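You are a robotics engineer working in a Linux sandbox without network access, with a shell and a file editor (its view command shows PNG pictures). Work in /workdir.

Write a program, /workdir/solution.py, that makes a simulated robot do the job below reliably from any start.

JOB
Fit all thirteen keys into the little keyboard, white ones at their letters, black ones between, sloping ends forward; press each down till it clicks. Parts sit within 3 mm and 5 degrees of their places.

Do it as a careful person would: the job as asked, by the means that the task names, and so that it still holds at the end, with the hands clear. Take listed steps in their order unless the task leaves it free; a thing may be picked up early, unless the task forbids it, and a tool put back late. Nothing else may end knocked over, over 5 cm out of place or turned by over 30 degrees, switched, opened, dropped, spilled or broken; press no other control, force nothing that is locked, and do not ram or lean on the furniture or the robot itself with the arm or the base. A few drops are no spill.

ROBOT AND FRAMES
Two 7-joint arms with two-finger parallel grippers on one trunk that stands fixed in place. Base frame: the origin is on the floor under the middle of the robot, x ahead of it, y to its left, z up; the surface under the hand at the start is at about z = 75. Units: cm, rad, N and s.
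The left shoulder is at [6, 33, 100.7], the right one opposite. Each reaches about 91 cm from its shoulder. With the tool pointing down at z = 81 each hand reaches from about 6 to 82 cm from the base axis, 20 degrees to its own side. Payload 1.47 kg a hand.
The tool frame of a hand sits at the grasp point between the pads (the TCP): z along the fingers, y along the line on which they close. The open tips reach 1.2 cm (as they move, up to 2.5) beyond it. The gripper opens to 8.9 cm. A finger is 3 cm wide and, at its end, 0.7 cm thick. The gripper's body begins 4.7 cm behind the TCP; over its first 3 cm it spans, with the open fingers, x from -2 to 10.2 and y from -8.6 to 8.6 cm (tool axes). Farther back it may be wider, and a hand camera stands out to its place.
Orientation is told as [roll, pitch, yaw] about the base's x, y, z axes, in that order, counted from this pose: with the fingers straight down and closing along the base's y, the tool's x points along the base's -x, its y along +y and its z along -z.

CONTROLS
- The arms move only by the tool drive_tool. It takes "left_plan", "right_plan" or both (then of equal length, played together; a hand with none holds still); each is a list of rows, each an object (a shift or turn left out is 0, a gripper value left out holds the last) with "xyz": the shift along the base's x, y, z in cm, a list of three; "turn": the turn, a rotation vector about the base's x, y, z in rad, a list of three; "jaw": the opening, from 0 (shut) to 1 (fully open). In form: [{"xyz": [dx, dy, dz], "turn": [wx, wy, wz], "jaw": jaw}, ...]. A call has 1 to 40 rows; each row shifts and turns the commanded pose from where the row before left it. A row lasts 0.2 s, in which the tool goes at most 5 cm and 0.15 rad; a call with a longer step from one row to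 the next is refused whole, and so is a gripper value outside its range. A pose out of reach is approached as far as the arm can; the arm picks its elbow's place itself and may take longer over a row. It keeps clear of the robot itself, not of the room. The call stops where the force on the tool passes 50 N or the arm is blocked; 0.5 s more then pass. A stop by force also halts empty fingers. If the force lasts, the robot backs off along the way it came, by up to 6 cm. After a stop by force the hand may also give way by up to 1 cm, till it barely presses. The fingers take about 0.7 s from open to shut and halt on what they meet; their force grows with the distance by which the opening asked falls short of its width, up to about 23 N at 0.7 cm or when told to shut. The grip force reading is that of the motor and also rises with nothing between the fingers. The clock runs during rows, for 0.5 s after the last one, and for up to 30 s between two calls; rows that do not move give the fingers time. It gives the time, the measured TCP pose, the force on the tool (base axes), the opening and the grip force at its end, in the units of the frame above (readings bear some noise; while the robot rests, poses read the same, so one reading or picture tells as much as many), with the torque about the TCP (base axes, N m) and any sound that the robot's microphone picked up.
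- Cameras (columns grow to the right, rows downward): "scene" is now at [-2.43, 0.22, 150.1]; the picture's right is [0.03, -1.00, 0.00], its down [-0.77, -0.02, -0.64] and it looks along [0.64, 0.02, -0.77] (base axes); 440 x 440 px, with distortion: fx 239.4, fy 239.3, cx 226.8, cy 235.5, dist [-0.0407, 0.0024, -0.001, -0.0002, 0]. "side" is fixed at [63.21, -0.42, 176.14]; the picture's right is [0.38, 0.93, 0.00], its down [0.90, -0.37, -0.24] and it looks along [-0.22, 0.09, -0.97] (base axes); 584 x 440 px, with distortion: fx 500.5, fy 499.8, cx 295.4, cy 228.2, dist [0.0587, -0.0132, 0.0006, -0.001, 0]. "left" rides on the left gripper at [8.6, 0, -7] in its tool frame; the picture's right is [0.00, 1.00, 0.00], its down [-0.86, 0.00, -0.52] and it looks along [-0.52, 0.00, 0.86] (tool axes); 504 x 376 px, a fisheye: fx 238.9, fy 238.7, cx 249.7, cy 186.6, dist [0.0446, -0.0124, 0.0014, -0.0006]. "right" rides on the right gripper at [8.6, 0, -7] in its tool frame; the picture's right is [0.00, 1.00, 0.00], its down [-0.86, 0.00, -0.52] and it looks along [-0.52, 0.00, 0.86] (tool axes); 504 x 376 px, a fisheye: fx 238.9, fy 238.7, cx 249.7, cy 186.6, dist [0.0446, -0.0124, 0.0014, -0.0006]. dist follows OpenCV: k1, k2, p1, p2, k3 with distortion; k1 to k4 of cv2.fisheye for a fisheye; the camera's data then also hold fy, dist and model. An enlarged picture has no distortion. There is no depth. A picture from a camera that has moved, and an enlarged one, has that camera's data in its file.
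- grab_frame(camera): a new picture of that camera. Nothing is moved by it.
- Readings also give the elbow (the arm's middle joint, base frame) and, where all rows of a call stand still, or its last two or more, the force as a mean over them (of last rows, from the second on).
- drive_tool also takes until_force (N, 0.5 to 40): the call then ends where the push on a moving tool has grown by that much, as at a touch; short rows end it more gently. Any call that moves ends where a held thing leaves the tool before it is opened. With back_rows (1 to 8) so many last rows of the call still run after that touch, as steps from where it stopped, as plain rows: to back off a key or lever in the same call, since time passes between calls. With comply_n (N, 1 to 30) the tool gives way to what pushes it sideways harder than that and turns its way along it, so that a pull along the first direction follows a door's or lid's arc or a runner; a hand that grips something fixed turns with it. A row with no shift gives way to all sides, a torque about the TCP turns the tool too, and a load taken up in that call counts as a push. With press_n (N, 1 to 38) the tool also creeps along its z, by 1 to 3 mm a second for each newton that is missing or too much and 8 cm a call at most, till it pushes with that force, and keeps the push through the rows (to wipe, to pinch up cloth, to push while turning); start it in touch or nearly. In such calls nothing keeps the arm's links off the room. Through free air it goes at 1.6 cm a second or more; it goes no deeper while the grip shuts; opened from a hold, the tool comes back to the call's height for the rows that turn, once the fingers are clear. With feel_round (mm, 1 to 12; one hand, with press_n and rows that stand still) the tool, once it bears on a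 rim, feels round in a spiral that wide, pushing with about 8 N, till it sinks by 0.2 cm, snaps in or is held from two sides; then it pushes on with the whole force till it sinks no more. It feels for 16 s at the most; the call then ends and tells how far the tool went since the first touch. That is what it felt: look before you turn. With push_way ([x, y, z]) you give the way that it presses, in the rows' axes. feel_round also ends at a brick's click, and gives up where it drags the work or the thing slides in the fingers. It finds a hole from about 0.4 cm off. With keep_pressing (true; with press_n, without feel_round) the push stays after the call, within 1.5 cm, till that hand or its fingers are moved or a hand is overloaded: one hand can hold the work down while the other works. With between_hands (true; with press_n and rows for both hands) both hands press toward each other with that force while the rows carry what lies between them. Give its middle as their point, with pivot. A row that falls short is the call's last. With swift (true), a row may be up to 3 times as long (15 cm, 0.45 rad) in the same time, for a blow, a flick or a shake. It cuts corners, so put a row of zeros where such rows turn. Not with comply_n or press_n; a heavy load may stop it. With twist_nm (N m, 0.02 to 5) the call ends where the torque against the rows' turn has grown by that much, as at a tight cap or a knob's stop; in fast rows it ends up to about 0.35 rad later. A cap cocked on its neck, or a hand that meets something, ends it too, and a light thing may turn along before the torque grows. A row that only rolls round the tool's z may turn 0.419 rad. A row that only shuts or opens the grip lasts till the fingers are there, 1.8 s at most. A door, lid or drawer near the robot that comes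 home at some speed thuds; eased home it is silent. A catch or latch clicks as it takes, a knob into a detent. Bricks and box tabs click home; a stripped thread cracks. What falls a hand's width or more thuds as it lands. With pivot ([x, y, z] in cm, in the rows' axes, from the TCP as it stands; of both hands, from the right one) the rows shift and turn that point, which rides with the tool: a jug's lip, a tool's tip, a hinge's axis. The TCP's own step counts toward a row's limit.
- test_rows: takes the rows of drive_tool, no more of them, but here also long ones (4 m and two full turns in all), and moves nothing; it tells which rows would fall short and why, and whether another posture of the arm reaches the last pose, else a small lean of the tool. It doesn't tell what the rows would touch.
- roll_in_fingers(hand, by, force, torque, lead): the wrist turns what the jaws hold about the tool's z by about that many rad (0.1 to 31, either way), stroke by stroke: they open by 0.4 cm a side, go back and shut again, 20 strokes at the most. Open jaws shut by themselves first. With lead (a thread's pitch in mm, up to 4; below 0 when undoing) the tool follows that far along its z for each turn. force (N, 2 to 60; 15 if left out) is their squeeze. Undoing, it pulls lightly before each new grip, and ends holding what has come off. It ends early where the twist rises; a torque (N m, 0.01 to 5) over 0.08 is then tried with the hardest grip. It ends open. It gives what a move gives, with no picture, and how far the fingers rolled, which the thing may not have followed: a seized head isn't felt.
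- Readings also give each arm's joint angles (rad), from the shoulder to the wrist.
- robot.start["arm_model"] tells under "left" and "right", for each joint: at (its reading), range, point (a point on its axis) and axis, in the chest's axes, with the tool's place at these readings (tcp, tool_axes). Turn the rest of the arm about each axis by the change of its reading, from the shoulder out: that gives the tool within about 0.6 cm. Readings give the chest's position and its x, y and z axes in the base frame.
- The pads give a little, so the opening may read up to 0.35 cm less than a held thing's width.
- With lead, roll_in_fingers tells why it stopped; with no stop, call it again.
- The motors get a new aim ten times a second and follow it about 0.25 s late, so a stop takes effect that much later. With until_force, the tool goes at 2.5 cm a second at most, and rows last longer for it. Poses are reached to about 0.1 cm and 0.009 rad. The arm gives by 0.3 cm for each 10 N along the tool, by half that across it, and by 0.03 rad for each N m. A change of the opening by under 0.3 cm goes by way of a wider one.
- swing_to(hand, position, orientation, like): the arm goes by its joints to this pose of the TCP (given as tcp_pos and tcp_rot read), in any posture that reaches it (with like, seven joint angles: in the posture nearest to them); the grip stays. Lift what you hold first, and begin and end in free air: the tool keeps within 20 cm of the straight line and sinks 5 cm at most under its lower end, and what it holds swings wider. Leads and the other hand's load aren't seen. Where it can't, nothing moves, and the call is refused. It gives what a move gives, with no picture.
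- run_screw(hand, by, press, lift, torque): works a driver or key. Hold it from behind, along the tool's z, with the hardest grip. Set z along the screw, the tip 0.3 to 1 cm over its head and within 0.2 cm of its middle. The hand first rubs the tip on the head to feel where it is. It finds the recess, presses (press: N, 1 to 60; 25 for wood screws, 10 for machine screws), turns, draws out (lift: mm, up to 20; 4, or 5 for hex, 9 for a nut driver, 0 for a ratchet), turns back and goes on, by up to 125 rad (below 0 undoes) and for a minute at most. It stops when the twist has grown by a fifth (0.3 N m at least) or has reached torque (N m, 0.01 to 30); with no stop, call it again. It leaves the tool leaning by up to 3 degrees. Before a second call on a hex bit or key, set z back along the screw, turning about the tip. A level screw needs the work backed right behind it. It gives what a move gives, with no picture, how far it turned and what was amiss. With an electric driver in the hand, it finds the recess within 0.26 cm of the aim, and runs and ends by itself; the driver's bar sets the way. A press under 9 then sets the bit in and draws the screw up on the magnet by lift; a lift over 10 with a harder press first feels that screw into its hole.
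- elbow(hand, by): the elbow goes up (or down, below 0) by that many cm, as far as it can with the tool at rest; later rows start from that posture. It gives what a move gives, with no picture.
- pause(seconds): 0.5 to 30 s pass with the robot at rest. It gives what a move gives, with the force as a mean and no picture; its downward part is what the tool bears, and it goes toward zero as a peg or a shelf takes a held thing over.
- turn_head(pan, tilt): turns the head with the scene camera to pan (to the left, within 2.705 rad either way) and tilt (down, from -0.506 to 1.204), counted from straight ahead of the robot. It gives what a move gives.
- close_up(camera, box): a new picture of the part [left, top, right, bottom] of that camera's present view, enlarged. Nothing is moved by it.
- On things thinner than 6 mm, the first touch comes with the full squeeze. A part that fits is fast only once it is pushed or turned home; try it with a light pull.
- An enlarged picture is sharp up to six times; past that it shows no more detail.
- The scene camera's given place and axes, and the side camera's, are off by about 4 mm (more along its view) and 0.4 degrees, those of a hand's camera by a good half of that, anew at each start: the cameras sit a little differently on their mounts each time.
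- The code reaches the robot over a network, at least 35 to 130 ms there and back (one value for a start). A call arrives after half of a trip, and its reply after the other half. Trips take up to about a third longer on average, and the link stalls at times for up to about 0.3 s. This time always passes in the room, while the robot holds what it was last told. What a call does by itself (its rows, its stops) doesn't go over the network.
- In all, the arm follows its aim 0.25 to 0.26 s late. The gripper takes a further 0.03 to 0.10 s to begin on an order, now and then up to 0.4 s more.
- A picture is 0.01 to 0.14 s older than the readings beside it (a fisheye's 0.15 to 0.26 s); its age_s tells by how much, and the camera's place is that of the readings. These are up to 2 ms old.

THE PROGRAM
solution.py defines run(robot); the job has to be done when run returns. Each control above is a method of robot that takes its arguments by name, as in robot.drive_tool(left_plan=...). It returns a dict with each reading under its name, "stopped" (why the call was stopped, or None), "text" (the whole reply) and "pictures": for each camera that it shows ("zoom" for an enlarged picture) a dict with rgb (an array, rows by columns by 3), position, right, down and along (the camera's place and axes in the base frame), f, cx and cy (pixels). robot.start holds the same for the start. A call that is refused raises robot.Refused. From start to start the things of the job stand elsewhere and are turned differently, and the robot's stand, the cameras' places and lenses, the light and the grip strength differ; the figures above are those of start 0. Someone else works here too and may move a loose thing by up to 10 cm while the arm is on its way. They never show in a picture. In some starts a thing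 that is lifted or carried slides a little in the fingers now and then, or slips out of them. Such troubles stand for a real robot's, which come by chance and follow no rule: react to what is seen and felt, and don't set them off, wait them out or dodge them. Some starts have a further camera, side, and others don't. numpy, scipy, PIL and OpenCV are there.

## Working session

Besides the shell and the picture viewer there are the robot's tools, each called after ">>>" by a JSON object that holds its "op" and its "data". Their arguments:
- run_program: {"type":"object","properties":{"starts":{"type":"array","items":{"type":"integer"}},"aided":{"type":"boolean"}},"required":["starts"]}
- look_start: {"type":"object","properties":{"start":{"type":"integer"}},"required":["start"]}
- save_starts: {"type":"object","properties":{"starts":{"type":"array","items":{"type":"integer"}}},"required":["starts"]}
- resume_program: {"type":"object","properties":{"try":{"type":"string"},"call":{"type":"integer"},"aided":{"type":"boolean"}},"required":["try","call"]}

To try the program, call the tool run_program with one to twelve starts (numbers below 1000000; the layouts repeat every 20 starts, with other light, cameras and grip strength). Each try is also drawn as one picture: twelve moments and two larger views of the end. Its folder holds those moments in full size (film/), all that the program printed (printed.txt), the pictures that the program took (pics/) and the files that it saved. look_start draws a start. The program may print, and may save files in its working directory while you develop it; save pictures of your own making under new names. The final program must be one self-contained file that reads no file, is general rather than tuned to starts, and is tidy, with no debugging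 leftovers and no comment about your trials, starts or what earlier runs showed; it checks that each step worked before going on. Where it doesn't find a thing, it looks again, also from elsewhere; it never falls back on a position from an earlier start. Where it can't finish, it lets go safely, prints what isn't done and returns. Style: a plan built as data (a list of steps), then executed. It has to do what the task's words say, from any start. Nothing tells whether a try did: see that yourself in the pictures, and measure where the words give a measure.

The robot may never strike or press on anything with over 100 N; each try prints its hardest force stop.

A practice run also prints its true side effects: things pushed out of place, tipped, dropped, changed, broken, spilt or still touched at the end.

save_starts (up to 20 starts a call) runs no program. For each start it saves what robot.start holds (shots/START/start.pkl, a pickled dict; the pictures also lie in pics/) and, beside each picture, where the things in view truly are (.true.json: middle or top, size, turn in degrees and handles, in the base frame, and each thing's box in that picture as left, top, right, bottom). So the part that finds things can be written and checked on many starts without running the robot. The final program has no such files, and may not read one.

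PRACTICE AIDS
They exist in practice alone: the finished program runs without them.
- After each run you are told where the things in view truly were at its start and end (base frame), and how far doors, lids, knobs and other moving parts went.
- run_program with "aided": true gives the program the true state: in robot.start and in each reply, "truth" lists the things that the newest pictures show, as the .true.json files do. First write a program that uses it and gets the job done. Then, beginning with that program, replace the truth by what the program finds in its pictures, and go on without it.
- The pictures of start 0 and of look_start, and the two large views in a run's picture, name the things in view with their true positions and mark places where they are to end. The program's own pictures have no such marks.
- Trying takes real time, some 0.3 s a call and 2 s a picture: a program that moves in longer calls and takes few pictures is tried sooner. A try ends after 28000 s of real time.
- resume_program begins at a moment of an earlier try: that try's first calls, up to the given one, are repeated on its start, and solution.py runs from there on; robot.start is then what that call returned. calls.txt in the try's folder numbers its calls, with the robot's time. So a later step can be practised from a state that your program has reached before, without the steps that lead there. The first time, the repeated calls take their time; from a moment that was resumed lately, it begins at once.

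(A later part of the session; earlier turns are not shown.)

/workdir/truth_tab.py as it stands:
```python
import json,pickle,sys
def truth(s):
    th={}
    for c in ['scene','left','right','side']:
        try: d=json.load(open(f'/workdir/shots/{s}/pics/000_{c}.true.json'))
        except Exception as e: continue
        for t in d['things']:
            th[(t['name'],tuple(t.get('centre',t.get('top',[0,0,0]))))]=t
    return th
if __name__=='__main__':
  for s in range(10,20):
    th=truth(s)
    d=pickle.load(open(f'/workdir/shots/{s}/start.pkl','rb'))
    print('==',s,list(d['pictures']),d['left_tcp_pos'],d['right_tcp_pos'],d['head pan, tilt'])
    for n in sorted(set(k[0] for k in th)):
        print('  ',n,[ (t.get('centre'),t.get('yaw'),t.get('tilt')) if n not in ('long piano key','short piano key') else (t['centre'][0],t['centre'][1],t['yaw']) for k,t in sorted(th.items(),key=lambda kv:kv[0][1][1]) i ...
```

>>> {"op": "run_program", "data": {"starts": [141,142,143,144,145,146,147,148,149,150,151,152]}}

```text
start 141: the program ran to its end; ended at 478 s after 304 calls; force stops 0; side effects: none; picture: runs/017_start141/film.png
truly, at the start (base frame, cm): little keyboard middle [49.8, 3.0, 77.8], turned -90.0 degrees; long piano key middle [43.6, -24.0, 76.7], turned -86.0 degrees; long piano key middle [44.3, 26.3, 76.7], turned 90.0 degrees; long piano key middle [43.6, -13.0, 76.7], turned -88.0 degrees; long piano key middle [43.6, 35.5, 76.7], turned -87.0 degrees; long piano key middle [43.6, -29.5, 76.7], turned -92.0 degrees; long piano key middle [43.6, 19.0, 76.7], turned -92.0 degrees; long piano key middle [43.6, 30.0, 76.7], turned -89.0 degrees; long piano key middle [43.6, -18.5, 76.7], turned -93.0 degrees; short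 piano key middle [58.5, 30.0, 77.2], turned -85.0 degrees; short piano key middle [58.5, -14.5, 77.2], turned -94.0 degrees; short piano key middle [58.5, 20.5, 77.2], turned -96.0 degrees; short piano key middle [58.5, -19.5, 77.2], turned -87.0 degrees; short piano key middle [58.5, -24.5, 77.2], turned -92.0 degrees; work board middle [49.3, 3.0, 75.4], turned -90.0 degrees; tumbler middle [76.0, -25.0, 79.6], turned -90.0 degrees
truly, at the end (base frame, cm): little keyboard middle [49.8, 3.0, 77.8], turned -90.0 degrees; long piano key middle [48.3, 11.2, 78.8], turned -90.0 degrees; long piano key middle [48.3, 8.9, 78.8], turned -90.0 degrees; long piano key middle [48.3, 6.5, 78.8], turned -90.0 degrees; long piano key middle [48.3, 4.2, 78.8], turned -90.0 degrees; long piano key middle [48.3, 1.8, 78.8], turned -90.0 degrees; long piano key middle [48.3, -0.5, 78.8], turned -90.0 degrees; long piano key middle [48.3, -2.9, 78.8], turned -90.0 degrees; long piano key middle [48.3, -5.2, 78.8], turned -90.0 degrees; short piano key middle [50.8, 10.3, 79.4], turned -90.0 degrees; short piano key middle [50.8, 3.3, 79.4], turned -90.0 degrees; short piano key middle [50.8, 7.5, 79.4], turned -90.0 degrees; short piano key middle [50.8, 0.6, 79.4], turned -90.0 degrees; short piano key middle [50.8, -2.1, 79.4], turned -90.0 degrees; top c key middle [66.5, 61.6, 81.0], turned to -0.0 degrees (shut 0.0, open 3.0); highest b key middle [65.7, 63.7, 81.0], turned to -0.0 degrees (shut 0.0, open 3.0)
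truly, parts that move: top c key turns from 0 (shut) to 3 (open) degrees: -0 at the start, -0 to -0 on the way, -0 at the end; highest b key turns from 0 (shut) to 3 (open) degrees: -0 at the start, -0 to -0 on the way, -0 at the end
All thirteen keys are in and have clicked.

start 142: the program ran to its end; ended at 487 s after 293 calls; force stops 0; side effects: none; picture: runs/017_start142/film.png
truly, at the start (base frame, cm): little keyboard middle [44.8, -7.0, 77.8], turned -90.0 degrees; long piano key middle [38.6, -34.0, 76.7], turned -86.0 degrees; long piano key middle [38.6, 14.5, 76.7], turned -93.0 degrees; long piano key middle [38.6, -23.0, 76.7], turned -88.0 degrees; long piano key middle [38.6, 25.5, 76.7], turned -87.0 degrees; long piano key middle [38.6, -39.5, 76.7], turned -92.0 degrees; long piano key middle [37.5, 9.8, 76.7], turned 86.0 degrees; long piano key middle [38.6, 20.0, 76.7], turned -89.0 degrees; long piano key middle [38.6, -28.5, 76.7], turned -93.0 degrees; short piano key middle [53.5, 20.0, 77.2], turned -85.0 degrees; short piano key middle [53.5, -24.5, 77.2], turned -94.0 degrees; short piano key middle [53.5, 10.5, 77.2], turned -96.0 degrees; short piano key middle [53.5, -29.5, 77.2], turned -87.0 degrees; short piano key middle [54.8, -34.0, 77.2], turned 83.0 degrees; work board middle [44.3, -7.0, 75.4], turned -90.0 degrees; headphone lead middle [71.5, 1.7, 76.0]
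truly, at the end (base frame, cm): little keyboard middle [44.8, -7.0, 77.8], turned -90.0 degrees; long piano key middle [43.3, 1.2, 78.8], turned -90.0 degrees; long piano key middle [43.3, -1.1, 78.8], turned -90.0 degrees; long piano key middle [43.3, -3.5, 78.8], turned -90.0 degrees; long piano key middle [43.3, -5.8, 78.8], turned -90.0 degrees; long piano key middle [43.3, -8.2, 78.8], turned -90.0 degrees; long piano key middle [43.3, -10.5, 78.8], turned -90.0 degrees; long piano key middle [43.3, -12.9, 78.8], turned -90.0 degrees; long piano key middle [43.3, -15.2, 78.8], turned -90.0 degrees; short piano key middle [45.8, 0.3, 79.4], turned -90.0 degrees; short piano key middle [45.8, -6.7, 79.4], turned -90.0 degrees; short piano key middle [45.8, -2.5, 79.4], turned -90.0 degrees; short piano key middle [45.8, -9.3, 79.4], turned -90.0 degrees; short piano key middle [45.8, -12.0, 79.4], turned -90.0 degrees; highest b key middle [60.7, 53.7, 81.0], turned to -0.0 degrees (shut 0.0, open 3.0); top c key middle [61.5, 51.6, 81.0], turned to -0.0 degrees (shut 0.0, open 3.0)
truly, parts that move: highest b key turns from 0 (shut) to 3 (open) degrees: -0 at the start, -0 to -0 on the way, -0 at the end; top c key turns from 0 (shut) to 3 (open) degrees: -0 at the start, -0 to -0 on the way, -0 at the end
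All thirteen keys are in and have clicked.

start 143: the program ran to its end; ended at 898 s after 492 calls; force stops 0; side effects: none; picture: runs/017_start143/film.png
truly, at the start (base frame, cm): little keyboard middle [54.8, -2.0, 77.8], turned -90.0 degrees; long piano key middle [48.6, -29.0, 76.7], turned -86.0 degrees; long piano key middle [48.6, 19.5, 76.7], turned -93.0 degrees; long piano key middle [48.6, -18.0, 76.7], turned -88.0 degrees; long piano key middle [51.8, 32.5, 76.7], turned -64.0 degrees; long piano key middle [48.6, -34.5, 76.7], turned -92.0 degrees; long piano key middle [48.6, 14.0, 76.7], turned -92.0 degrees; long piano key middle [48.6, 25.0, 76.7], turned -89.0 degrees; long piano key middle [48.6, -23.5, 76.7], turned -93.0 degrees; short piano key middle [63.5, 25.0, 77.2], turned -85.0 degrees; short piano key middle [63.5, -19.5, 77.2], turned -94.0 degrees; short piano key middle [63.5, 15.5, 77.2], turned -96.0 degrees; short piano key middle [63.5, -24.5, 77.2], turned -87.0 degrees; short piano key middle [63.5, -29.5, 77.2], turned -92.0 degrees; work board middle [54.3, -2.0, 75.4], turned -90.0 degrees
truly, at the end (base frame, cm): little keyboard middle [55.4, 0.1, 77.8], turned -94.0 degrees; long piano key middle [54.5, 8.5, 78.8], turned -94.0 degrees; long piano key middle [54.3, 6.1, 78.8], turned -95.0 degrees; long piano key middle [54.1, 3.8, 78.8], turned -94.0 degrees; long piano key middle [54.0, 1.4, 78.8], turned -94.0 degrees; long piano key middle [53.8, -0.9, 78.8], turned -94.0 degrees; long piano key middle [53.6, -3.3, 78.8], turned -94.0 degrees; long piano key middle [53.4, -5.6, 78.8], turned -94.0 degrees; long piano key middle [53.2, -7.9, 78.8], turned -94.0 degrees; short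 piano key middle [56.9, 7.3, 79.4], turned -94.0 degrees; short piano key middle [56.3, 0.4, 79.4], turned -94.0 degrees; short piano key middle [56.7, 4.5, 79.4], turned -95.0 degrees; short piano key middle [56.1, -2.3, 79.4], turned -94.0 degrees; short piano key middle [55.9, -5.0, 79.4], turned -94.0 degrees; highest b key middle [70.7, 58.7, 81.0], turned to -0.0 degrees (shut 0.0, open 3.0); top c key middle [71.5, 56.6, 81.0], turned to -0.0 degrees (shut 0.0, open 3.0)
truly, parts that move: highest b key turns from 0 (shut) to 3 (open) degrees: -0 at the start, -0 to -0 on the way, -0 at the end; top c key turns from 0 (shut) to 3 (open) degrees: -0 at the start, -0 to -0 on the way, -0 at the end
fit_next: the key slipped out of the fingers
fit_next: the key slipped out of the fingers
All thirteen keys are in and have clicked.

start 144: the program ran to its end; ended at 546 s after 344 calls; force stops 0; side effects: none; picture: runs/017_start144/film.png
truly, at the start (base frame, cm): little keyboard middle [54.8, -7.0, 77.8], turned -90.0 degrees; long piano key middle [48.6, -34.0, 76.7], turned -86.0 degrees; long piano key middle [48.6, 14.5, 76.7], turned -93.0 degrees; long piano key middle [48.6, -23.0, 76.7], turned -88.0 degrees; long piano key middle [51.8, 27.5, 76.7], turned 55.0 degrees; long piano key middle [48.6, -39.5, 76.7], turned -92.0 degrees; long piano key middle [48.6, 9.0, 76.7], turned -92.0 degrees; long piano key middle [48.6, 20.0, 76.7], turned -89.0 degrees; long piano key middle [48.6, -28.5, 76.7], turned -93.0 degrees; short piano key middle [63.5, 20.0, 77.2], turned -85.0 degrees; short piano key middle [63.5, -24.5, 77.2], turned -94.0 degrees; short piano key middle [63.5, 10.5, 77.2], turned -96.0 degrees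; short piano key middle [63.5, -29.5, 77.2], turned -87.0 degrees; short piano key middle [63.5, -34.5, 77.2], turned -92.0 degrees; tumbler middle [81.0, -35.0, 79.6], turned -90.0 degrees; work board middle [54.3, -7.0, 75.4], turned -90.0 degrees
truly, at the end (base frame, cm): little keyboard middle [54.8, -7.0, 77.8], turned -90.0 degrees; long piano key middle [53.3, 1.2, 78.8], turned -90.0 degrees; long piano key middle [53.3, -1.1, 78.8], turned -90.0 degrees; long piano key middle [53.3, -3.5, 78.8], turned -90.0 degrees; long piano key middle [53.3, -5.8, 78.8], turned -90.0 degrees; long piano key middle [53.3, -8.2, 78.8], turned -90.0 degrees; long piano key middle [53.3, -10.5, 78.8], turned -90.0 degrees; long piano key middle [53.3, -12.9, 78.8], turned -90.0 degrees; long piano key middle [53.3, -15.2, 78.8], turned -90.0 degrees; short piano key middle [55.8, 0.3, 79.4], turned -90.0 degrees; short piano key middle [55.8, -6.7, 79.4], turned -90.0 degrees; short piano key middle [55.8, -2.5, 79.4], turned -90.0 degrees; short piano key middle [55.8, -9.4, 79.4], turned -90.0 degrees; short piano key middle [55.8, -12.0, 79.4], turned -90.0 degrees; highest b key middle [70.7, 53.7, 81.0], turned to -0.0 degrees (shut 0.0, open 3.0); top c key middle [71.5, 51.6, 81.0], turned to -0.0 degrees (shut 0.0, open 3.0)
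truly, parts that move: highest b key turns from 0 (shut) to 3 (open) degrees: -0 at the start, -0 to -0 on the way, -0 at the end; top c key turns from 0 (shut) to 3 (open) degrees: -0 at the start, -0 to -0 on the way, -0 at the end
fit_next: the key is not where it was
All thirteen keys are in and have clicked.

start 145: the program ran to its end; ended at 579 s after 315 calls; force stops 0; side effects: none; picture: runs/017_start145/film.png
truly, at the start (base frame, cm): little keyboard middle [60.9, 3.5, 77.8], turned 175.0 degrees; long piano key middle [53.6, -24.0, 76.7], turned -86.0 degrees; long piano key middle [53.6, 24.5, 76.7], turned -93.0 degrees; long piano key middle [53.6, -13.0, 76.7], turned -88.0 degrees; long piano key middle [53.6, 35.5, 76.7], turned -87.0 degrees; long piano key middle [53.6, -29.5, 76.7], turned -92.0 degrees; long piano key middle [53.6, 19.0, 76.7], turned -92.0 degrees; long piano key middle [53.6, 30.0, 76.7], turned -89.0 degrees; long piano key middle [53.6, -18.5, 76.7], turned -93.0 degrees; short piano key middle [68.5, 30.0, 77.2], turned -85.0 degrees; short piano key middle [68.5, -14.5, 77.2], turned -94.0 degrees; short piano key middle [68.5, 20.5, 77.2], turned -96.0 degrees; short piano key middle [68.5, -19.5, 77.2], turned -87.0 degrees; short piano key middle [68.5, -24.5, 77.2], turned -92.0 degrees; work board middle [59.3, 3.0, 75.4], turned -90.0 degrees
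truly, at the end (base frame, cm): little keyboard middle [60.9, 3.5, 77.8], turned 175.0 degrees; long piano key middle [69.2, 4.3, 78.8], turned 175.0 degrees; long piano key middle [66.9, 4.5, 78.8], turned 175.0 degrees; long piano key middle [64.5, 4.7, 78.8], turned 175.0 degrees; long piano key middle [62.2, 4.9, 78.8], turned 175.0 degrees; long piano key middle [59.9, 5.1, 78.8], turned 175.0 degrees; long piano key middle [57.5, 5.3, 78.8], turned 175.0 degrees; long piano key middle [55.2, 5.4, 78.8], turned 175.0 degrees; long piano key middle [52.8, 5.6, 78.8], turned 175.0 degrees; short piano key middle [55.8, 2.9, 79.4], turned 176.0 degrees; short piano key middle [61.2, 2.5, 79.4], turned 176.0 degrees; short piano key middle [58.5, 2.7, 79.4], turned 176.0 degrees; short piano key middle [65.3, 2.2, 79.4], turned 175.0 degrees; short piano key middle [68.1, 2.0, 79.4], turned 176.0 degrees
truly, parts that move: top c key turns from 0 (shut) to 3 (open) degrees: -0 at the start, -0 to -0 on the way, -0 at the end
All thirteen keys are in and have clicked.

start 146: the program ran to its end; ended at 517 s after 323 calls; force stops 0; side effects: none; picture: runs/017_start146/film.png
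truly, at the start (base frame, cm): little keyboard middle [54.8, -2.0, 77.8], turned -90.0 degrees; long piano key middle [48.6, -29.0, 76.7], turned -86.0 degrees; long piano key middle [48.6, 19.5, 76.7], turned -93.0 degrees; long piano key middle [48.6, -18.0, 76.7], turned -88.0 degrees; long piano key middle [48.6, 30.5, 76.7], turned -87.0 degrees; long piano key middle [48.6, -34.5, 76.7], turned -92.0 degrees; long piano key middle [48.6, 14.0, 76.7], turned -92.0 degrees; long piano key middle [48.6, 25.0, 76.7], turned -89.0 degrees; long piano key middle [48.6, -23.5, 76.7], turned -93.0 degrees; short piano key middle [63.5, 25.0, 77.2], turned -85.0 degrees; short piano key middle [63.5, -19.5, 77.2], turned -94.0 degrees; short piano key middle [63.5, 15.5, 77.2], turned -96.0 degrees; short piano key middle [63.5, -24.5, 77.2], turned -87.0 degrees; short piano key middle [63.5, -29.5, 77.2], turned -92.0 degrees; work board middle [54.3, -2.0, 75.4], turned -90.0 degrees
truly, at the end (base frame, cm): little keyboard middle [54.8, -2.0, 77.8], turned -90.0 degrees; long piano key middle [53.3, 6.2, 78.8], turned -90.0 degrees; long piano key middle [53.3, 3.9, 78.8], turned -90.0 degrees; long piano key middle [53.3, 1.5, 78.8], turned -90.0 degrees; long piano key middle [53.3, -0.8, 78.8], turned -90.0 degrees; long piano key middle [53.3, -3.2, 78.8], turned -90.0 degrees; long piano key middle [53.3, -5.5, 78.8], turned -90.0 degrees; long piano key middle [53.3, -7.9, 78.8], turned -90.0 degrees; long piano key middle [53.3, -10.2, 78.8], turned -90.0 degrees; short piano key middle [55.8, 5.3, 79.4], turned -90.0 degrees; short piano key middle [55.8, -1.7, 79.4], turned -90.0 degrees; short piano key middle [55.8, 2.5, 79.4], turned -90.0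 degrees; short piano key middle [55.8, -4.3, 79.4], turned -90.0 degrees; short piano key middle [55.8, -7.0, 79.4], turned -90.0 degrees; highest b key middle [70.7, 58.7, 81.0], turned to -0.0 degrees (shut 0.0, open 3.0); top c key middle [71.5, 56.6, 81.0], turned to -0.0 degrees (shut 0.0, open 3.0)
truly, parts that move: highest b key turns from 0 (shut) to 3 (open) degrees: -0 at the start, -0 to -0 on the way, -0 at the end; top c key turns from 0 (shut) to 3 (open) degrees: -0 at the start, -0 to -0 on the way, -0 at the end
fit_next: the key is not where it was
All thirteen keys are in and have clicked.

start 147: the program ran to its end; ended at 520 s after 325 calls; force stops 0; side effects: none; picture: runs/017_start147/film.png
truly, at the start (base frame, cm): little keyboard middle [49.8, 3.0, 77.8], turned -90.0 degrees; long piano key middle [43.6, -24.0, 76.7], turned -86.0 degrees; long piano key middle [43.6, 24.5, 76.7], turned -93.0 degrees; long piano key middle [43.6, -13.0, 76.7], turned -88.0 degrees; long piano key middle [43.6, 35.5, 76.7], turned -87.0 degrees; long piano key middle [43.6, -29.5, 76.7], turned -92.0 degrees; long piano key middle [43.6, 19.0, 76.7], turned -92.0 degrees; long piano key middle [43.6, 30.0, 76.7], turned -89.0 degrees; long piano key middle [43.6, -18.5, 76.7], turned -93.0 degrees; short piano key middle [58.5, 30.0, 77.2], turned -85.0 degrees; short piano key middle [58.5, -14.5, 77.2], turned -94.0 degrees; short piano key middle [60.0, 21.9, 77.2], turned 143.0 degrees; short piano key middle [58.5, -19.5, 77.2], turned -87.0 degrees; short piano key middle [58.5, -24.5, 77.2], turned -92.0 degrees; work board middle [49.3, 3.0, 75.4], turned -90.0 degrees; headphone lead middle [76.5, 11.7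, 76.0]
truly, at the end (base frame, cm): little keyboard middle [49.8, 3.0, 77.8], turned -90.0 degrees; long piano key middle [48.3, 11.2, 78.8], turned -90.0 degrees; long piano key middle [48.3, 8.9, 78.8], turned -90.0 degrees; long piano key middle [48.3, 6.5, 78.8], turned -90.0 degrees; long piano key middle [48.3, 4.2, 78.8], turned -90.0 degrees; long piano key middle [48.3, 1.8, 78.8], turned -90.0 degrees; long piano key middle [48.3, -0.5, 78.8], turned -90.0 degrees; long piano key middle [48.3, -2.9, 78.8], turned -90.0 degrees; long piano key middle [48.3, -5.2, 78.8], turned -90.0 degrees; short piano key middle [50.8, 10.3, 79.4], turned -90.0 degrees; short piano key middle [50.8, 3.3, 79.4], turned -90.0 degrees; short piano key middle [50.8, 7.5, 79.4], turned -90.0 degrees; short piano key middle [50.8, 0.7, 79.4], turned -90.0 degrees; short piano key middle [50.8, -2.0, 79.4], turned -90.0 degrees; top c key middle [66.5, 61.6, 81.0], turned to -0.0 degrees (shut 0.0, open 3.0); highest b key middle [65.7, 63.7, 81.0], turned to -0.0 degrees (shut 0.0, open 3.0)
truly, parts that move: top c key turns from 0 (shut) to 3 (open) degrees: -0 at the start, -0 to -0 on the way, -0 at the end; highest b key turns from 0 (shut) to 3 (open) degrees: -0 at the start, -0 to -0 on the way, -0 at the end
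fit_next: the fingers did not close on the key
All thirteen keys are in and have clicked.

start 148: the program ran to its end; ended at 469 s after 311 calls; force stops 0; side effects: none; picture: runs/017_start148/film.png
truly, at the start (base frame, cm): little keyboard middle [49.8, 3.0, 77.8], turned -90.0 degrees; long piano key middle [43.6, -24.0, 76.7], turned -86.0 degrees; long piano key middle [43.6, 24.5, 76.7], turned -93.0 degrees; long piano key middle [43.6, -13.0, 76.7], turned -88.0 degrees; long piano key middle [43.6, 35.5, 76.7], turned -87.0 degrees; long piano key middle [40.3, -29.8, 76.7], turned 98.0 degrees; long piano key middle [43.6, 19.0, 76.7], turned -92.0 degrees; long piano key middle [43.6, 30.0, 76.7], turned -89.0 degrees; long piano key middle [43.6, -18.5, 76.7], turned -93.0 degrees; short piano key middle [58.5, 30.0, 77.2], turned -85.0 degrees; short piano key middle [58.5, -14.5, 77.2], turned -94.0 degrees; short piano key middle [58.5, 20.5, 77.2], turned -96.0 degrees; short piano key middle [58.5, -19.5, 77.2], turned -87.0 degrees; short piano key middle [59.9, -26.4, 77.2], turned -143.0 degrees; work board middle [49.3, 3.0, 75.4], turned -90.0 degrees; tumbler middle [76.0, -25.0, 79.6], turned -90.0 degrees
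truly, at the end (base frame, cm): little keyboard middle [49.8, 3.0, 77.8], turned -90.0 degrees; long piano key middle [48.3, 11.2, 78.8], turned -90.0 degrees; long piano key middle [48.3, 8.9, 78.8], turned -90.0 degrees; long piano key middle [48.3, 6.5, 78.8], turned -90.0 degrees; long piano key middle [48.3, 4.2, 78.8], turned -90.0 degrees; long piano key middle [48.3, 1.8, 78.8], turned -90.0 degrees; long piano key middle [48.3, -0.5, 78.8], turned -90.0 degrees; long piano key middle [48.3, -2.9, 78.8], turned -90.0 degrees; long piano key middle [48.3, -5.2, 78.8], turned -90.0 degrees; short piano key middle [50.8, 10.3, 79.4], turned -90.0 degrees; short piano key middle [50.8, 3.3, 79.4], turned -90.0 degrees; short piano key middle [50.8, 7.5, 79.4], turned -90.0 degrees; short piano key middle [50.8, 0.6, 79.4], turned -90.0 degrees; short piano key middle [50.8, -2.1, 79.4], turned -90.0 degrees; top c key middle [66.5, 61.6, 81.0], turned to -0.0 degrees (shut 0.0, open 3.0); highest b key middle [65.7, 63.7, 81.0], turned to -0.0 degrees (shut 0.0, open 3.0)
truly, parts that move: top c key turns from 0 (shut) to 3 (open) degrees: -0 at the start, -0 to -0 on the way, -0 at the end; highest b key turns from 0 (shut) to 3 (open) degrees: -0 at the start, -0 to -0 on the way, -0 at the end
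All thirteen keys are in and have clicked.

start 149: the program ran to its end; ended at 473 s after 297 calls; force stops 0; side effects: none; picture: runs/017_start149/film.png
truly, at the start (base frame, cm): little keyboard middle [48.3, 3.4, 77.8], turned -86.0 degrees; long piano key middle [43.6, -24.0, 76.7], turned -86.0 degrees; long piano key middle [43.6, 24.5, 76.7], turned -93.0 degrees; long piano key middle [43.6, -13.0, 76.7], turned -88.0 degrees; long piano key middle [43.6, 35.5, 76.7], turned -87.0 degrees; long piano key middle [43.6, -29.5, 76.7], turned -92.0 degrees; long piano key middle [43.6, 19.0, 76.7], turned -92.0 degrees; long piano key middle [43.6, 30.0, 76.7], turned -89.0 degrees; long piano key middle [43.6, -18.5, 76.7], turned -93.0 degrees; short piano key middle [58.5, 30.0, 77.2], turned -85.0 degrees; short piano key middle [58.5, -14.5, 77.2], turned -94.0 degrees; short piano key middle [58.5, 20.5, 77.2], turned -96.0 degrees; short piano key middle [58.5, -19.5, 77.2], turned -87.0 degrees; short piano key middle [58.5, -24.5, 77.2], turned -92.0 degrees; work board middle [49.3, 3.0, 75.4], turned -90.0 degrees; tumbler middle [76.0, -25.0, 79.6], turned -90.0 degrees
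truly, at the end (base frame, cm): little keyboard middle [48.3, 3.4, 77.8], turned -86.0 degrees; long piano key middle [46.2, 11.5, 78.8], turned -86.0 degrees; long piano key middle [46.4, 9.1, 78.8], turned -86.0 degrees; long piano key middle [46.6, 6.8, 78.8], turned -86.0 degrees; long piano key middle [46.7, 4.5, 78.8], turned -86.0 degrees; long piano key middle [46.9, 2.1, 78.8], turned -86.0 degrees; long piano key middle [47.1, -0.2, 78.8], turned -86.0 degrees; long piano key middle [47.2, -2.6, 78.8], turned -86.0 degrees; long piano key middle [47.4, -4.9, 78.8], turned -86.0 degrees; short piano key middle [48.7, 10.7, 79.4], turned -86.0 degrees; short piano key middle [49.2, 3.8, 79.4], turned -86.0 degrees; short piano key middle [48.9, 7.9, 79.4], turned -86.0 degrees; short piano key middle [49.4, 1.1, 79.4], turned -86.0 degrees; short piano key middle [49.6, -1.6, 79.4], turned -86.0 degrees; top c key middle [66.5, 61.6, 81.0], turned to -0.0 degrees (shut 0.0, open 3.0); highest b key middle [65.7, 63.7, 81.0], turned to -0.0 degrees (shut 0.0, open 3.0)
truly, parts that move: top c key turns from 0 (shut) to 3 (open) degrees: -0 at the start, -0 to -0 on the way, -0 at the end; highest b key turns from 0 (shut) to 3 (open) degrees: -0 at the start, -0 to -0 on the way, -0 at the end
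All thirteen keys are in and have clicked.

start 150: the program ran to its end; ended at 479 s after 312 calls; force stops 0; side effects: none; picture: runs/017_start150/film.png
truly, at the start (base frame, cm): little keyboard middle [39.8, -2.0, 77.8], turned -90.0 degrees; long piano key middle [33.6, -29.0, 76.7], turned -86.0 degrees; long piano key middle [33.6, 19.5, 76.7], turned -93.0 degrees; long piano key middle [33.6, -18.0, 76.7], turned -88.0 degrees; long piano key middle [33.3, 32.0, 76.7], turned 74.0 degrees; long piano key middle [33.6, -34.5, 76.7], turned -92.0 degrees; long piano key middle [33.6, 14.0, 76.7], turned -92.0 degrees; long piano key middle [33.6, 25.0, 76.7], turned -89.0 degrees; long piano key middle [33.6, -23.5, 76.7], turned -93.0 degrees; short piano key middle [48.5, 25.0, 77.2], turned -85.0 degrees; short piano key middle [48.5, -19.5, 77.2], turned -94.0 degrees; short piano key middle [48.5, 15.5, 77.2], turned -96.0 degrees; short piano key middle [48.5, -24.5, 77.2], turned -87.0 degrees; short piano key middle [48.5, -29.5, 77.2], turned -92.0 degrees; work board middle [39.3, -2.0, 75.4], turned -90.0 degrees; tumbler middle [66.0, -30.0, 79.6], turned -90.0 degrees
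truly, at the end (base frame, cm): little keyboard middle [39.8, -2.0, 77.8], turned -90.0 degrees; long piano key middle [38.3, 6.2, 78.8], turned -90.0 degrees; long piano key middle [38.3, 3.9, 78.8], turned -90.0 degrees; long piano key middle [38.3, 1.5, 78.8], turned -90.0 degrees; long piano key middle [38.3, -0.8, 78.8], turned -90.0 degrees; long piano key middle [38.3, -3.2, 78.8], turned -90.0 degrees; long piano key middle [38.3, -5.5, 78.8], turned -90.0 degrees; long piano key middle [38.3, -7.9, 78.8], turned -90.0 degrees; long piano key middle [38.3, -10.2, 78.8], turned -90.0 degrees; short piano key middle [40.8, 5.3, 79.4], turned -90.0 degrees; short piano key middle [40.8, -1.7, 79.4], turned -90.0 degrees; short piano key middle [40.8, 2.5, 79.4], turned -90.0 degrees; short piano key middle [40.8, -4.4, 79.4], turned -90.0 degrees; short piano key middle [40.8, -7.0, 79.4], turned -90.0 degrees; top c key middle [56.5, 56.6, 81.0], turned to -0.0 degrees (shut 0.0, open 3.0); highest b key middle [55.7, 58.7, 81.0], turned to -0.0 degrees (shut 0.0, open 3.0)
truly, parts that move: top c key turns from 0 (shut) to 3 (open) degrees: -0 at the start, -0 to -0 on the way, -0 at the end; highest b key turns from 0 (shut) to 3 (open) degrees: -0 at the start, -0 to -0 on the way, -0 at the end
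All thirteen keys are in and have clicked.

start 151: the program ran to its end; ended at 574 s after 319 calls; force stops 0; side effects: none; picture: runs/017_start151/film.png
truly, at the start (base frame, cm): little keyboard middle [41.9, 2.7, 77.8], turned 10.0 degrees; long piano key middle [33.6, -24.0, 76.7], turned -86.0 degrees; long piano key middle [30.5, 24.6, 76.7], turned 97.0 degrees; long piano key middle [33.6, -13.0, 76.7], turned -88.0 degrees; long piano key middle [33.6, 35.5, 76.7], turned -87.0 degrees; long piano key middle [33.6, -29.5, 76.7], turned -92.0 degrees; long piano key middle [33.6, 19.0, 76.7], turned -92.0 degrees; long piano key middle [33.6, 30.0, 76.7], turned -89.0 degrees; long piano key middle [33.6, -18.5, 76.7], turned -93.0 degrees; short piano key middle [48.5, 30.0, 77.2], turned -85.0 degrees; short piano key middle [48.5, -14.5, 77.2], turned -94.0 degrees; short piano key middle [48.5, 20.5, 77.2], turned -96.0 degrees; short piano key middle [48.5, -19.5, 77.2], turned -87.0 degrees; short piano key middle [48.5, -24.5, 77.2], turned -92.0 degrees; work board middle [39.3, 3.0, 75.4], turned -90.0 degrees; tumbler middle [66.0, -25.0, 79.6], turned -90.0 degrees
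truly, at the end (base frame, cm): little keyboard middle [41.9, 2.7, 77.8], turned 10.0 degrees; long piano key middle [34.1, -0.3, 78.8], turned 10.0 degrees; long piano key middle [36.4, 0.2, 78.8], turned 11.0 degrees; long piano key middle [38.7, 0.6, 78.8], turned 10.0 degrees; long piano key middle [41.0, 1.0, 78.8], turned 11.0 degrees; long piano key middle [43.3, 1.4, 78.8], turned 11.0 degrees; long piano key middle [45.6, 1.9, 78.8], turned 10.0 degrees; long piano key middle [48.0, 2.3, 78.8], turned 10.0 degrees; long piano key middle [50.3, 2.7, 78.8], turned 10.0 degrees; short piano key middle [46.7, 4.5, 79.4], turned 10.0 degrees; short piano key middle [41.4, 3.6, 79.4], turned 10.0 degrees; short piano key middle [44.0, 4.1, 79.4], turned 10.0 degrees; short piano key middle [37.3, 2.8, 79.4], turned 10.0 degrees; short piano key middle [34.6, 2.3, 79.4], turned 10.0 degrees; top c key middle [56.5, 61.6, 81.0], turned to -0.0 degrees (shut 0.0, open 3.0); highest b key middle [55.7, 63.7, 81.0], turned to -0.0 degrees (shut 0.0, open 3.0)
truly, parts that move: top c key turns from 0 (shut) to 3 (open) degrees: -0 at the start, -0 to -0 on the way, -0 at the end; highest b key turns from 0 (shut) to 3 (open) degrees: -0 at the start, -0 to -0 on the way, -0 at the end
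fit_next: the fingers did not close on the key
All thirteen keys are in and have clicked.

start 152: the program ran to its end; ended at 473 s after 293 calls; force stops 0; side effects: none; picture: runs/017_start152/film.png
truly, at the start (base frame, cm): little keyboard middle [59.8, -2.0, 77.8], turned -90.0 degrees; long piano key middle [53.6, -29.0, 76.7], turned -86.0 degrees; long piano key middle [53.6, 19.5, 76.7], turned -93.0 degrees; long piano key middle [53.6, -18.0, 76.7], turned -88.0 degrees; long piano key middle [53.6, 30.5, 76.7], turned -87.0 degrees; long piano key middle [53.6, -34.5, 76.7], turned -92.0 degrees; long piano key middle [53.6, 14.0, 76.7], turned -92.0 degrees; long piano key middle [53.6, 25.0, 76.7], turned -89.0 degrees; long piano key middle [53.6, -23.5, 76.7], turned -93.0 degrees; short piano key middle [68.5, 25.0, 77.2], turned -85.0 degrees; short piano key middle [68.5, -19.5, 77.2], turned -94.0 degrees; short piano key middle [70.3, 15.5, 77.2], turned -67.0 degrees; short piano key middle [68.5, -24.5, 77.2], turned -87.0 degrees; short piano key middle [70.3, -30.0, 77.2], turned -101.0 degrees; work board middle [59.3, -2.0, 75.4], turned -90.0 degrees
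truly, at the end (base frame, cm): little keyboard middle [59.8, -2.0, 77.8], turned -90.0 degrees; long piano key middle [58.3, 6.2, 78.8], turned -90.0 degrees; long piano key middle [58.3, 3.9, 78.8], turned -90.0 degrees; long piano key middle [58.3, 1.5, 78.8], turned -90.0 degrees; long piano key middle [58.3, -0.8, 78.8], turned -90.0 degrees; long piano key middle [58.3, -3.2, 78.8], turned -90.0 degrees; long piano key middle [58.3, -5.5, 78.8], turned -90.0 degrees; long piano key middle [58.3, -7.9, 78.8], turned -90.0 degrees; long piano key middle [58.3, -10.2, 78.8], turned -90.0 degrees; short piano key middle [60.8, 5.3, 79.4], turned -90.0 degrees; short piano key middle [60.8, -1.7, 79.4], turned -90.0 degrees; short piano key middle [60.8, 2.5, 79.4], turned -90.0 degrees; short piano key middle [60.8, -4.4, 79.4], turned -90.0 degrees; short piano key middle [60.8, -7.1, 79.4], turned -90.0 degrees
truly, parts that move: top c key turns from 0 (shut) to 3 (open) degrees: -0 at the start, -0 to -0 on the way, -0 at the end
All thirteen keys are in and have clicked.
```

View /workdir/runs/017_start143/film.png

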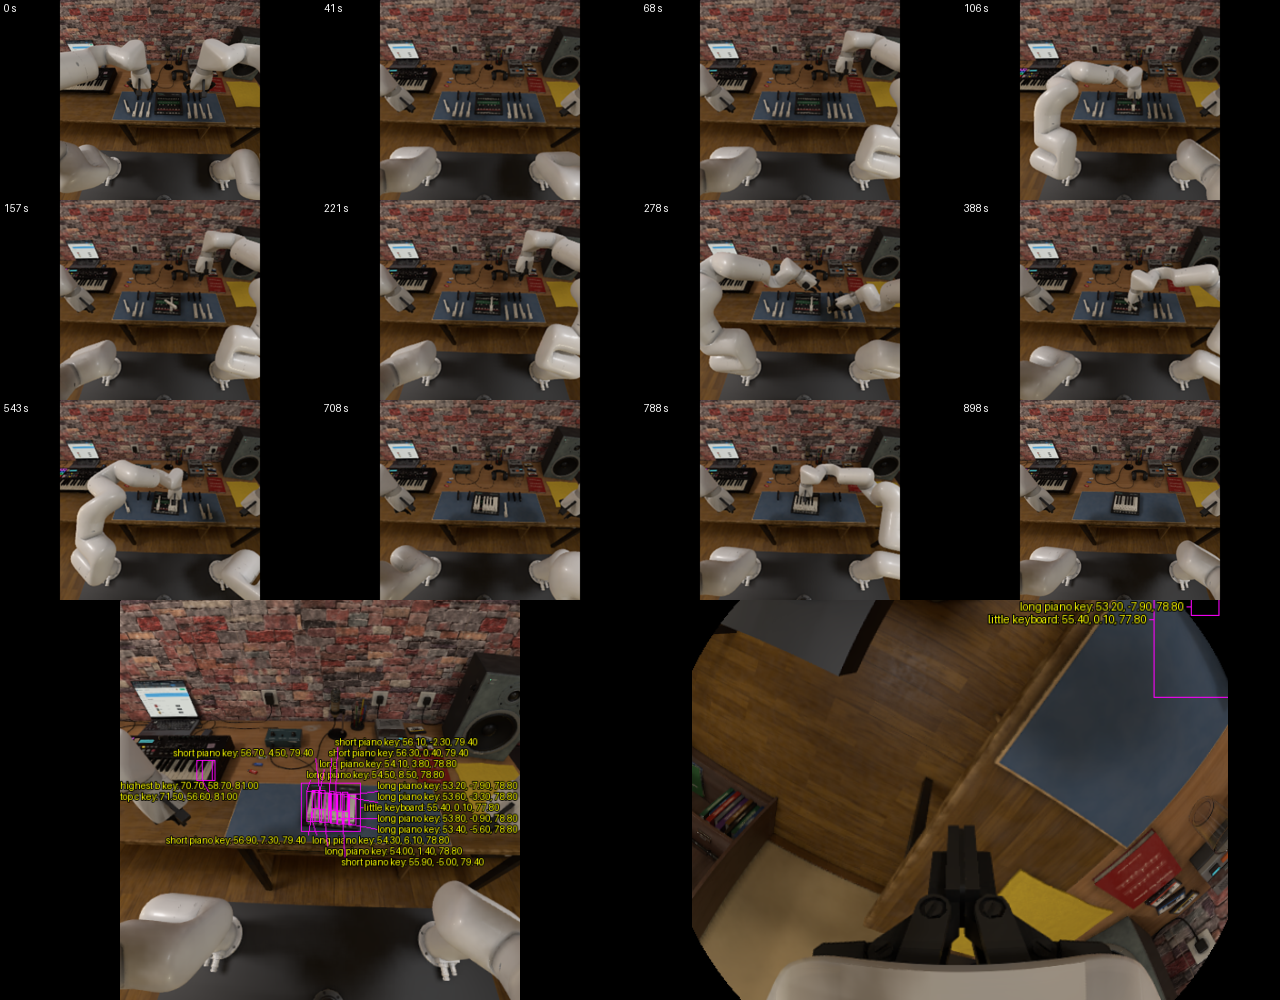

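```bash
cd /workdir/runs/017_start143 && ls | head; ls pics | wc -l; ls film; head -c 1500 calls.txt; echo; grep -n -i -E "stop|heard|slip|left the" calls.txt | head -80 | cut -c1-200
```

```text
calls.txt
film
film.png
pics
printed.txt
solution.py
316
00_0s.png
01_41s.png
02_68s.png
03_106s.png
04_157s.png
05_221s.png
06_278s.png
07_388s.png
08_543s.png
09_708s.png
10_788s.png
11_898s.png
1 3.5 s drive_tool
2 5.7 s drive_tool
3 5.8 s close_up
4 7.9 s drive_tool
5 10.6 s drive_tool
6 12.5 s drive_tool
7 16.1 s drive_tool
8 16.2 s close_up
9 20.6 s drive_tool
10 20.8 s close_up
11 23.0 s drive_tool
12 23.1 s close_up
13 26.8 s drive_tool
14 30.1 s drive_tool
15 30.2 s close_up
16 34.6 s drive_tool
17 34.8 s close_up
18 37.0 s drive_tool
19 37.2 s close_up
20 40.9 s drive_tool
21 45.5 s drive_tool
22 45.6 s grab_frame
23 51.2 s drive_tool
24 51.3 s grab_frame
25 51.6 s close_up
26 53.0 s close_up
27 54.5 s close_up
28 55.8 s close_up
29 57.3 s close_up
30 59.1 s close_up
31 60.9 s close_up
32 62.5 s close_up
33 64.1 s close_up
34 65.5 s close_up
35 66.8 s close_up
36 68.2 s close_up
37 74.1 s drive_tool
38 74.2 s grab_frame
39 74.4 s close_up
40 75.6 s close_up
41 76.9 s close_up
42 78.1 s close_up
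43 79.4 s close_up
44 80.8 s close_up
45 88.2 s drive_tool
46 88.3 s close_up
47 90.9 s drive_tool
48 93.3 s drive_tool
49 94.5 s drive_tool
50 97.5 s drive_tool
51 99.5 s drive_tool
52 102.1 s drive_tool
53 102.3 s grab_frame
54 102.4 s close_up
55 103.7 s drive_tool
56 105.5 s drive_tool
57 106.5 s drive_tool
58 108.3 s drive_tool
59 109.5 s drive_tool
60 110.8 s drive_tool
61 111.8 s drive_tool
62 114.5 s drive_tool
63 115.8 s drive_tool
64 119.4 s drive_tool
65 122.2 s drive_tool
66 122.3 s close_up
67 125.0 s drive_tool
68 127.4 s drive_tool
69 128.6 s drive_tool
70 130.7 s drive_tool
71 132.9 s drive_tool
72 139.1 s drive_tool
73 139.2 s grab_frame
74 146.1 s dri
```

```bash
cd /workdir/runs/017_start143 && python3 -c "
import cv2,glob,numpy as np
fs=sorted(glob.glob('film/*.png'))
ims=[]
for f in fs:
    im=cv2.imread(f); 
    h,w=im.shape[:2]
    c=im[int(h*.44):int(h*.64),int(w*.25):int(w*.8)]
    c=cv2.resize(c,(640,int(640*c.shape[0]/c.shape[1])),interpolation=cv2.INTER_CUBIC)
    c=np.clip(c*1.8,0,255).astype(np.uint8)
    cv2.putText(c,f[5:-4],(5,20),0,0.7,(0,255,255),2)
    ims.append(c)
print(im.shape)
cv2.imwrite('/workdir/dev/view/a.png',np.vstack([np.hstack(ims[i:i+2]) for i in range(0,12,2)]))
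"; awk '{printf "%s:%s:%s ", $1,$2,substr($4,1,2)}' calls.txt | cut -c900-5200; ls pics | head -20
```

```text
(400, 640, 3)
153.0:cl 82:154.4:cl 83:155.9:cl 84:157.0:cl 85:158.3:cl 86:159.5:cl 87:165.3:dr 88:165.4:gr 89:165.6:cl 90:166.7:cl 91:167.8:cl 92:168.9:cl 93:170.2:cl 94:176.0:dr 95:181.7:dr 96:181.8:gr 97:184.2:dr 98:185.8:dr 99:190.1:dr 100:191.2:dr 101:192.3:dr 102:193.7:dr 103:196.3:dr 104:197.7:dr 105:199.9:dr 106:202.2:dr 107:204.8:dr 108:207.4:dr 109:211.6:dr 110:212.8:dr 111:214.6:dr 112:220.6:dr 113:220.7:gr 114:221.0:cl 115:222.2:cl 116:223.4:cl 117:224.7:cl 118:226.0:cl 119:227.6:cl 120:229.0:cl 121:230.4:cl 122:231.9:cl 123:233.0:cl 124:234.3:cl 125:240.2:dr 126:240.4:gr 127:240.6:cl 128:241.8:cl 129:243.2:cl 130:244.7:cl 131:246.3:cl 132:249.7:dr 133:249.8:cl 134:254.5:dr 135:256.7:dr 136:256.8:cl 137:263.2:dr 138:264.7:dr 139:266.7:dr 140:267.9:dr 141:270.1:dr 142:272.6:dr 143:278.0:dr 144:280.0:dr 145:282.8:dr 146:284.4:dr 147:285.6:dr 148:288.3:dr 149:293.7:dr 150:296.3:dr 151:298.9:dr 152:301.4:dr 153:302.7:dr 154:304.7:dr 155:309.1:dr 156:311.9:dr 157:312.1:cl 158:314.7:dr 159:317.1:dr 160:318.6:dr 161:320.6:dr 162:322.8:dr 163:328.8:dr 164:328.9:gr 165:334.0:dr 166:337.4:dr 167:337.5:cl 168:341.2:dr 169:344.2:dr 170:344.3:gr 171:344.6:cl 172:345.8:cl 173:347.1:cl 174:348.4:cl 175:349.8:cl 176:351.2:cl 177:352.6:cl 178:354.0:cl 179:355.3:cl 180:356.6:cl 181:358.0:cl 182:359.1:cl 183:364.6:dr 184:364.7:gr 185:364.9:cl 186:366.3:cl 187:367.6:cl 188:368.9:cl 189:370.3:cl 190:376.5:dr 191:378.5:dr 192:378.6:gr 193:379.7:dr 194:379.8:gr 195:382.3:dr 196:383.5:dr 197:388.0:dr 198:389.1:dr 199:390.1:dr 200:391.6:dr 201:394.4:dr 202:395.8:dr 203:398.0:dr 204:400.3:dr 205:402.3:dr 206:404.9:dr 207:410.7:dr 208:411.9:dr 209:413.9:dr 210:416.2:dr 211:416.4:gr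 212:416.6:cl 213:417.8:cl 214:419.0:cl 215:420.2:cl 216:421.5:cl 217:422.9:cl 218:424.4:cl 219:425.8:cl 220:427.0:cl 221:428.2:cl 222:429.5:cl 223:430.7:cl 224:436.7:dr 225:436.9:gr 226:437.1:cl 227:438.4:cl 228:439.7:cl 229:441.0:cl 230:442.4:cl 231:444.0:cl 232:451.8:dr 233:451.9:cl 234:454.6:dr 235:457.0:dr 236:458.2:dr 237:461.2:dr 238:463.2:dr 239:465.4:dr 240:465.5:gr 241:465.7:cl 242:467.0:dr 243:468.8:dr 244:469.8:dr 245:471.6:dr 246:473.2:dr 247:474.5:dr 248:475.5:dr 249:478.1:dr 250:479.4:dr 251:482.6:dr 252:485.3:dr 253:485.4:cl 254:487.9:dr 255:490.3:dr 256:491.5:dr 257:493.5:dr 258:495.9:dr 259:496.0:gr 260:496.2:cl 261:497.5:dr 262:499.3:dr 263:500.3:dr 264:501.3:dr 265:503.1:dr 266:504.8:dr 267:506.2:dr 268:507.2:dr 269:509.8:dr 270:511.1:dr 271:514.3:dr 272:517.1:dr 273:517.2:cl 274:519.4:dr 275:521.7:dr 276:522.9:dr 277:524.9:dr 278:528.3:dr 279:528.4:gr 280:528.6:cl 281:529.9:dr 282:530.9:dr 283:531.9:dr 284:533.5:dr 285:534.5:dr 286:536.3:dr 287:537.6:dr 288:538.8:dr 289:539.8:dr 290:542.6:dr 291:543.9:dr 292:547.5:dr 293:550.3:dr 294:550.4:cl 295:552.4:dr 296:554.8:dr 297:555.8:dr 298:557.0:dr 299:559.0:dr 300:562.6:dr 301:563.6:dr 302:565.9:dr 303:570.0:sw 304:572.2:dr 305:572.3:gr 306:572.5:cl 307:573.8:dr 308:575.6:dr 309:576.6:dr 310:578.4:dr 311:579.6:dr 312:580.8:dr 313:581.8:dr 314:584.6:dr 315:585.9:dr 316:589.7:dr 317:592.1:dr 318:592.2:cl 319:594.0:dr 320:596.4:dr 321:597.8:dr 322:599.8:dr 323:603.2:dr 324:603.4:gr 325:603.5:cl 326:604.9:dr 327:606.7:dr 328:607.7:dr 329:609.5:dr 330:610.7:dr 331:612.2:dr 332:613.4:dr 333:616.0:dr 334:617.3:dr 335:620.7:dr 336:624.4:dr 337:624.5:cl 338:626.3:dr 339:628.7:dr 340:630.0:dr 341:632.0:dr 342:635.6:dr 343:635.7:gr 344:635.8:cl 345:637.2:dr 346:638.2:dr 347:639.8:dr 348:640.8:dr 349:642.6:dr 350:643.8:dr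 351:645.2:dr 352:646.5:dr 353:649.1:dr 354:650.4:dr 355:652.8:dr 356:652.9:cl 357:655.1:dr 358:655.2:cl 359:661.6:dr 360:663.0:dr 361:665.0:dr 362:666.4:dr 363:668.7:dr 364:671.1:dr 365:676.5:dr 366:678.5:dr 367:681.4:dr 368:682.8:dr 369:684.0:dr 370:686.6:dr 371:692.0:dr 372:694.6:dr 373:697.2:dr 374:700.0:dr 375:701.2:dr 376:703.2:dr 377:707.6:dr 378:710.4:dr 379:710.6:cl 380:712.2:dr 381:714.4:dr 382:715.6:dr 383:717.6:dr 384:720.2:dr 385:720.3:gr 386:720.4:cl 387:721.8:dr 388:722.8:dr 389:724.4:dr 390:725.5:dr 391:727.3:dr 392:728.5:dr 393:729.7:dr 394:730.9:dr 395:733.6:dr 396:734.9:dr 397:738.5:dr 398:741.7:dr 399:741.8:cl 400:743.5:dr 401:745.7:dr 402:747.1:dr 403:749.1:dr 404:751.3:dr 405:751.5:gr 406:751.6:cl 407:753.1:dr 408:754.1:dr 409:757.1:dr 410:758.3:dr 411:759.7:dr 412:760.7:dr 413:763
000_left.json
000_left.png
000_right.json
000_right.png
000_scene.json
000_scene.png
000_side.json
000_side.png
004_zoom.json
004_zoom.png
010_zoom.json
010_zoom.png
013_zoom.json
013_zoom.png
015_zoom.json
015_zoom.png
019_zoom.json
019_zoom.png
022_zoom.json
022_zoom.png
```

View /workdir/dev/view/a.png

```text
The path /workdir/dev/view/a.png does not exist. Please provide a valid path.
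```

```bash
ls -d /workdir/view /workdir/dev/view 2>&1; grep -n "def save" -A4 /workdir/dev/tl.py; cd /workdir/runs/017_start143 && mkdir -p /workdir/view && python3 -c "
import cv2,glob,numpy as np
fs=sorted(glob.glob('film/*.png'))
ims=[]
for f in fs:
    im=cv2.imread(f); 
    h,w=im.shape[:2]
    c=im[int(h*.44):int(h*.64),220:420]
    c=cv2.resize(c,(600,int(600*c.shape[0]/c.shape[1])),interpolation=cv2.INTER_CUBIC)
    c=np.clip(c*1.8,0,255).astype(np.uint8)
    cv2.putText(c,f[5:-4],(5,20),0,0.7,(0,255,255),2)
    ims.append(c)
cv2.imwrite('/workdir/view/a.png',np.vstack([np.hstack(ims[i:i+3]) for i in range(0,12,3)]))
"
```

```text
ls: cannot access '/workdir/dev/view': No such file or directory
/workdir/view
23:def save(ims,cols,out='/workdir/view/a.png'):
24-    h=max(i.shape[0] for i in ims); w=max(i.shape[1] for i in ims); rows=(len(ims)+cols-1)//cols
25-    W=np.zeros((h*rows,w*cols,3),np.uint8)
26-    for k,i in enumerate(ims): W[(k//cols)*h:(k//cols)*h+i.shape[0],(k%cols)*w:(k%cols)*w+i.shape[1]]=i
27-    cv2.imwrite(out,W[...,::-1])
```

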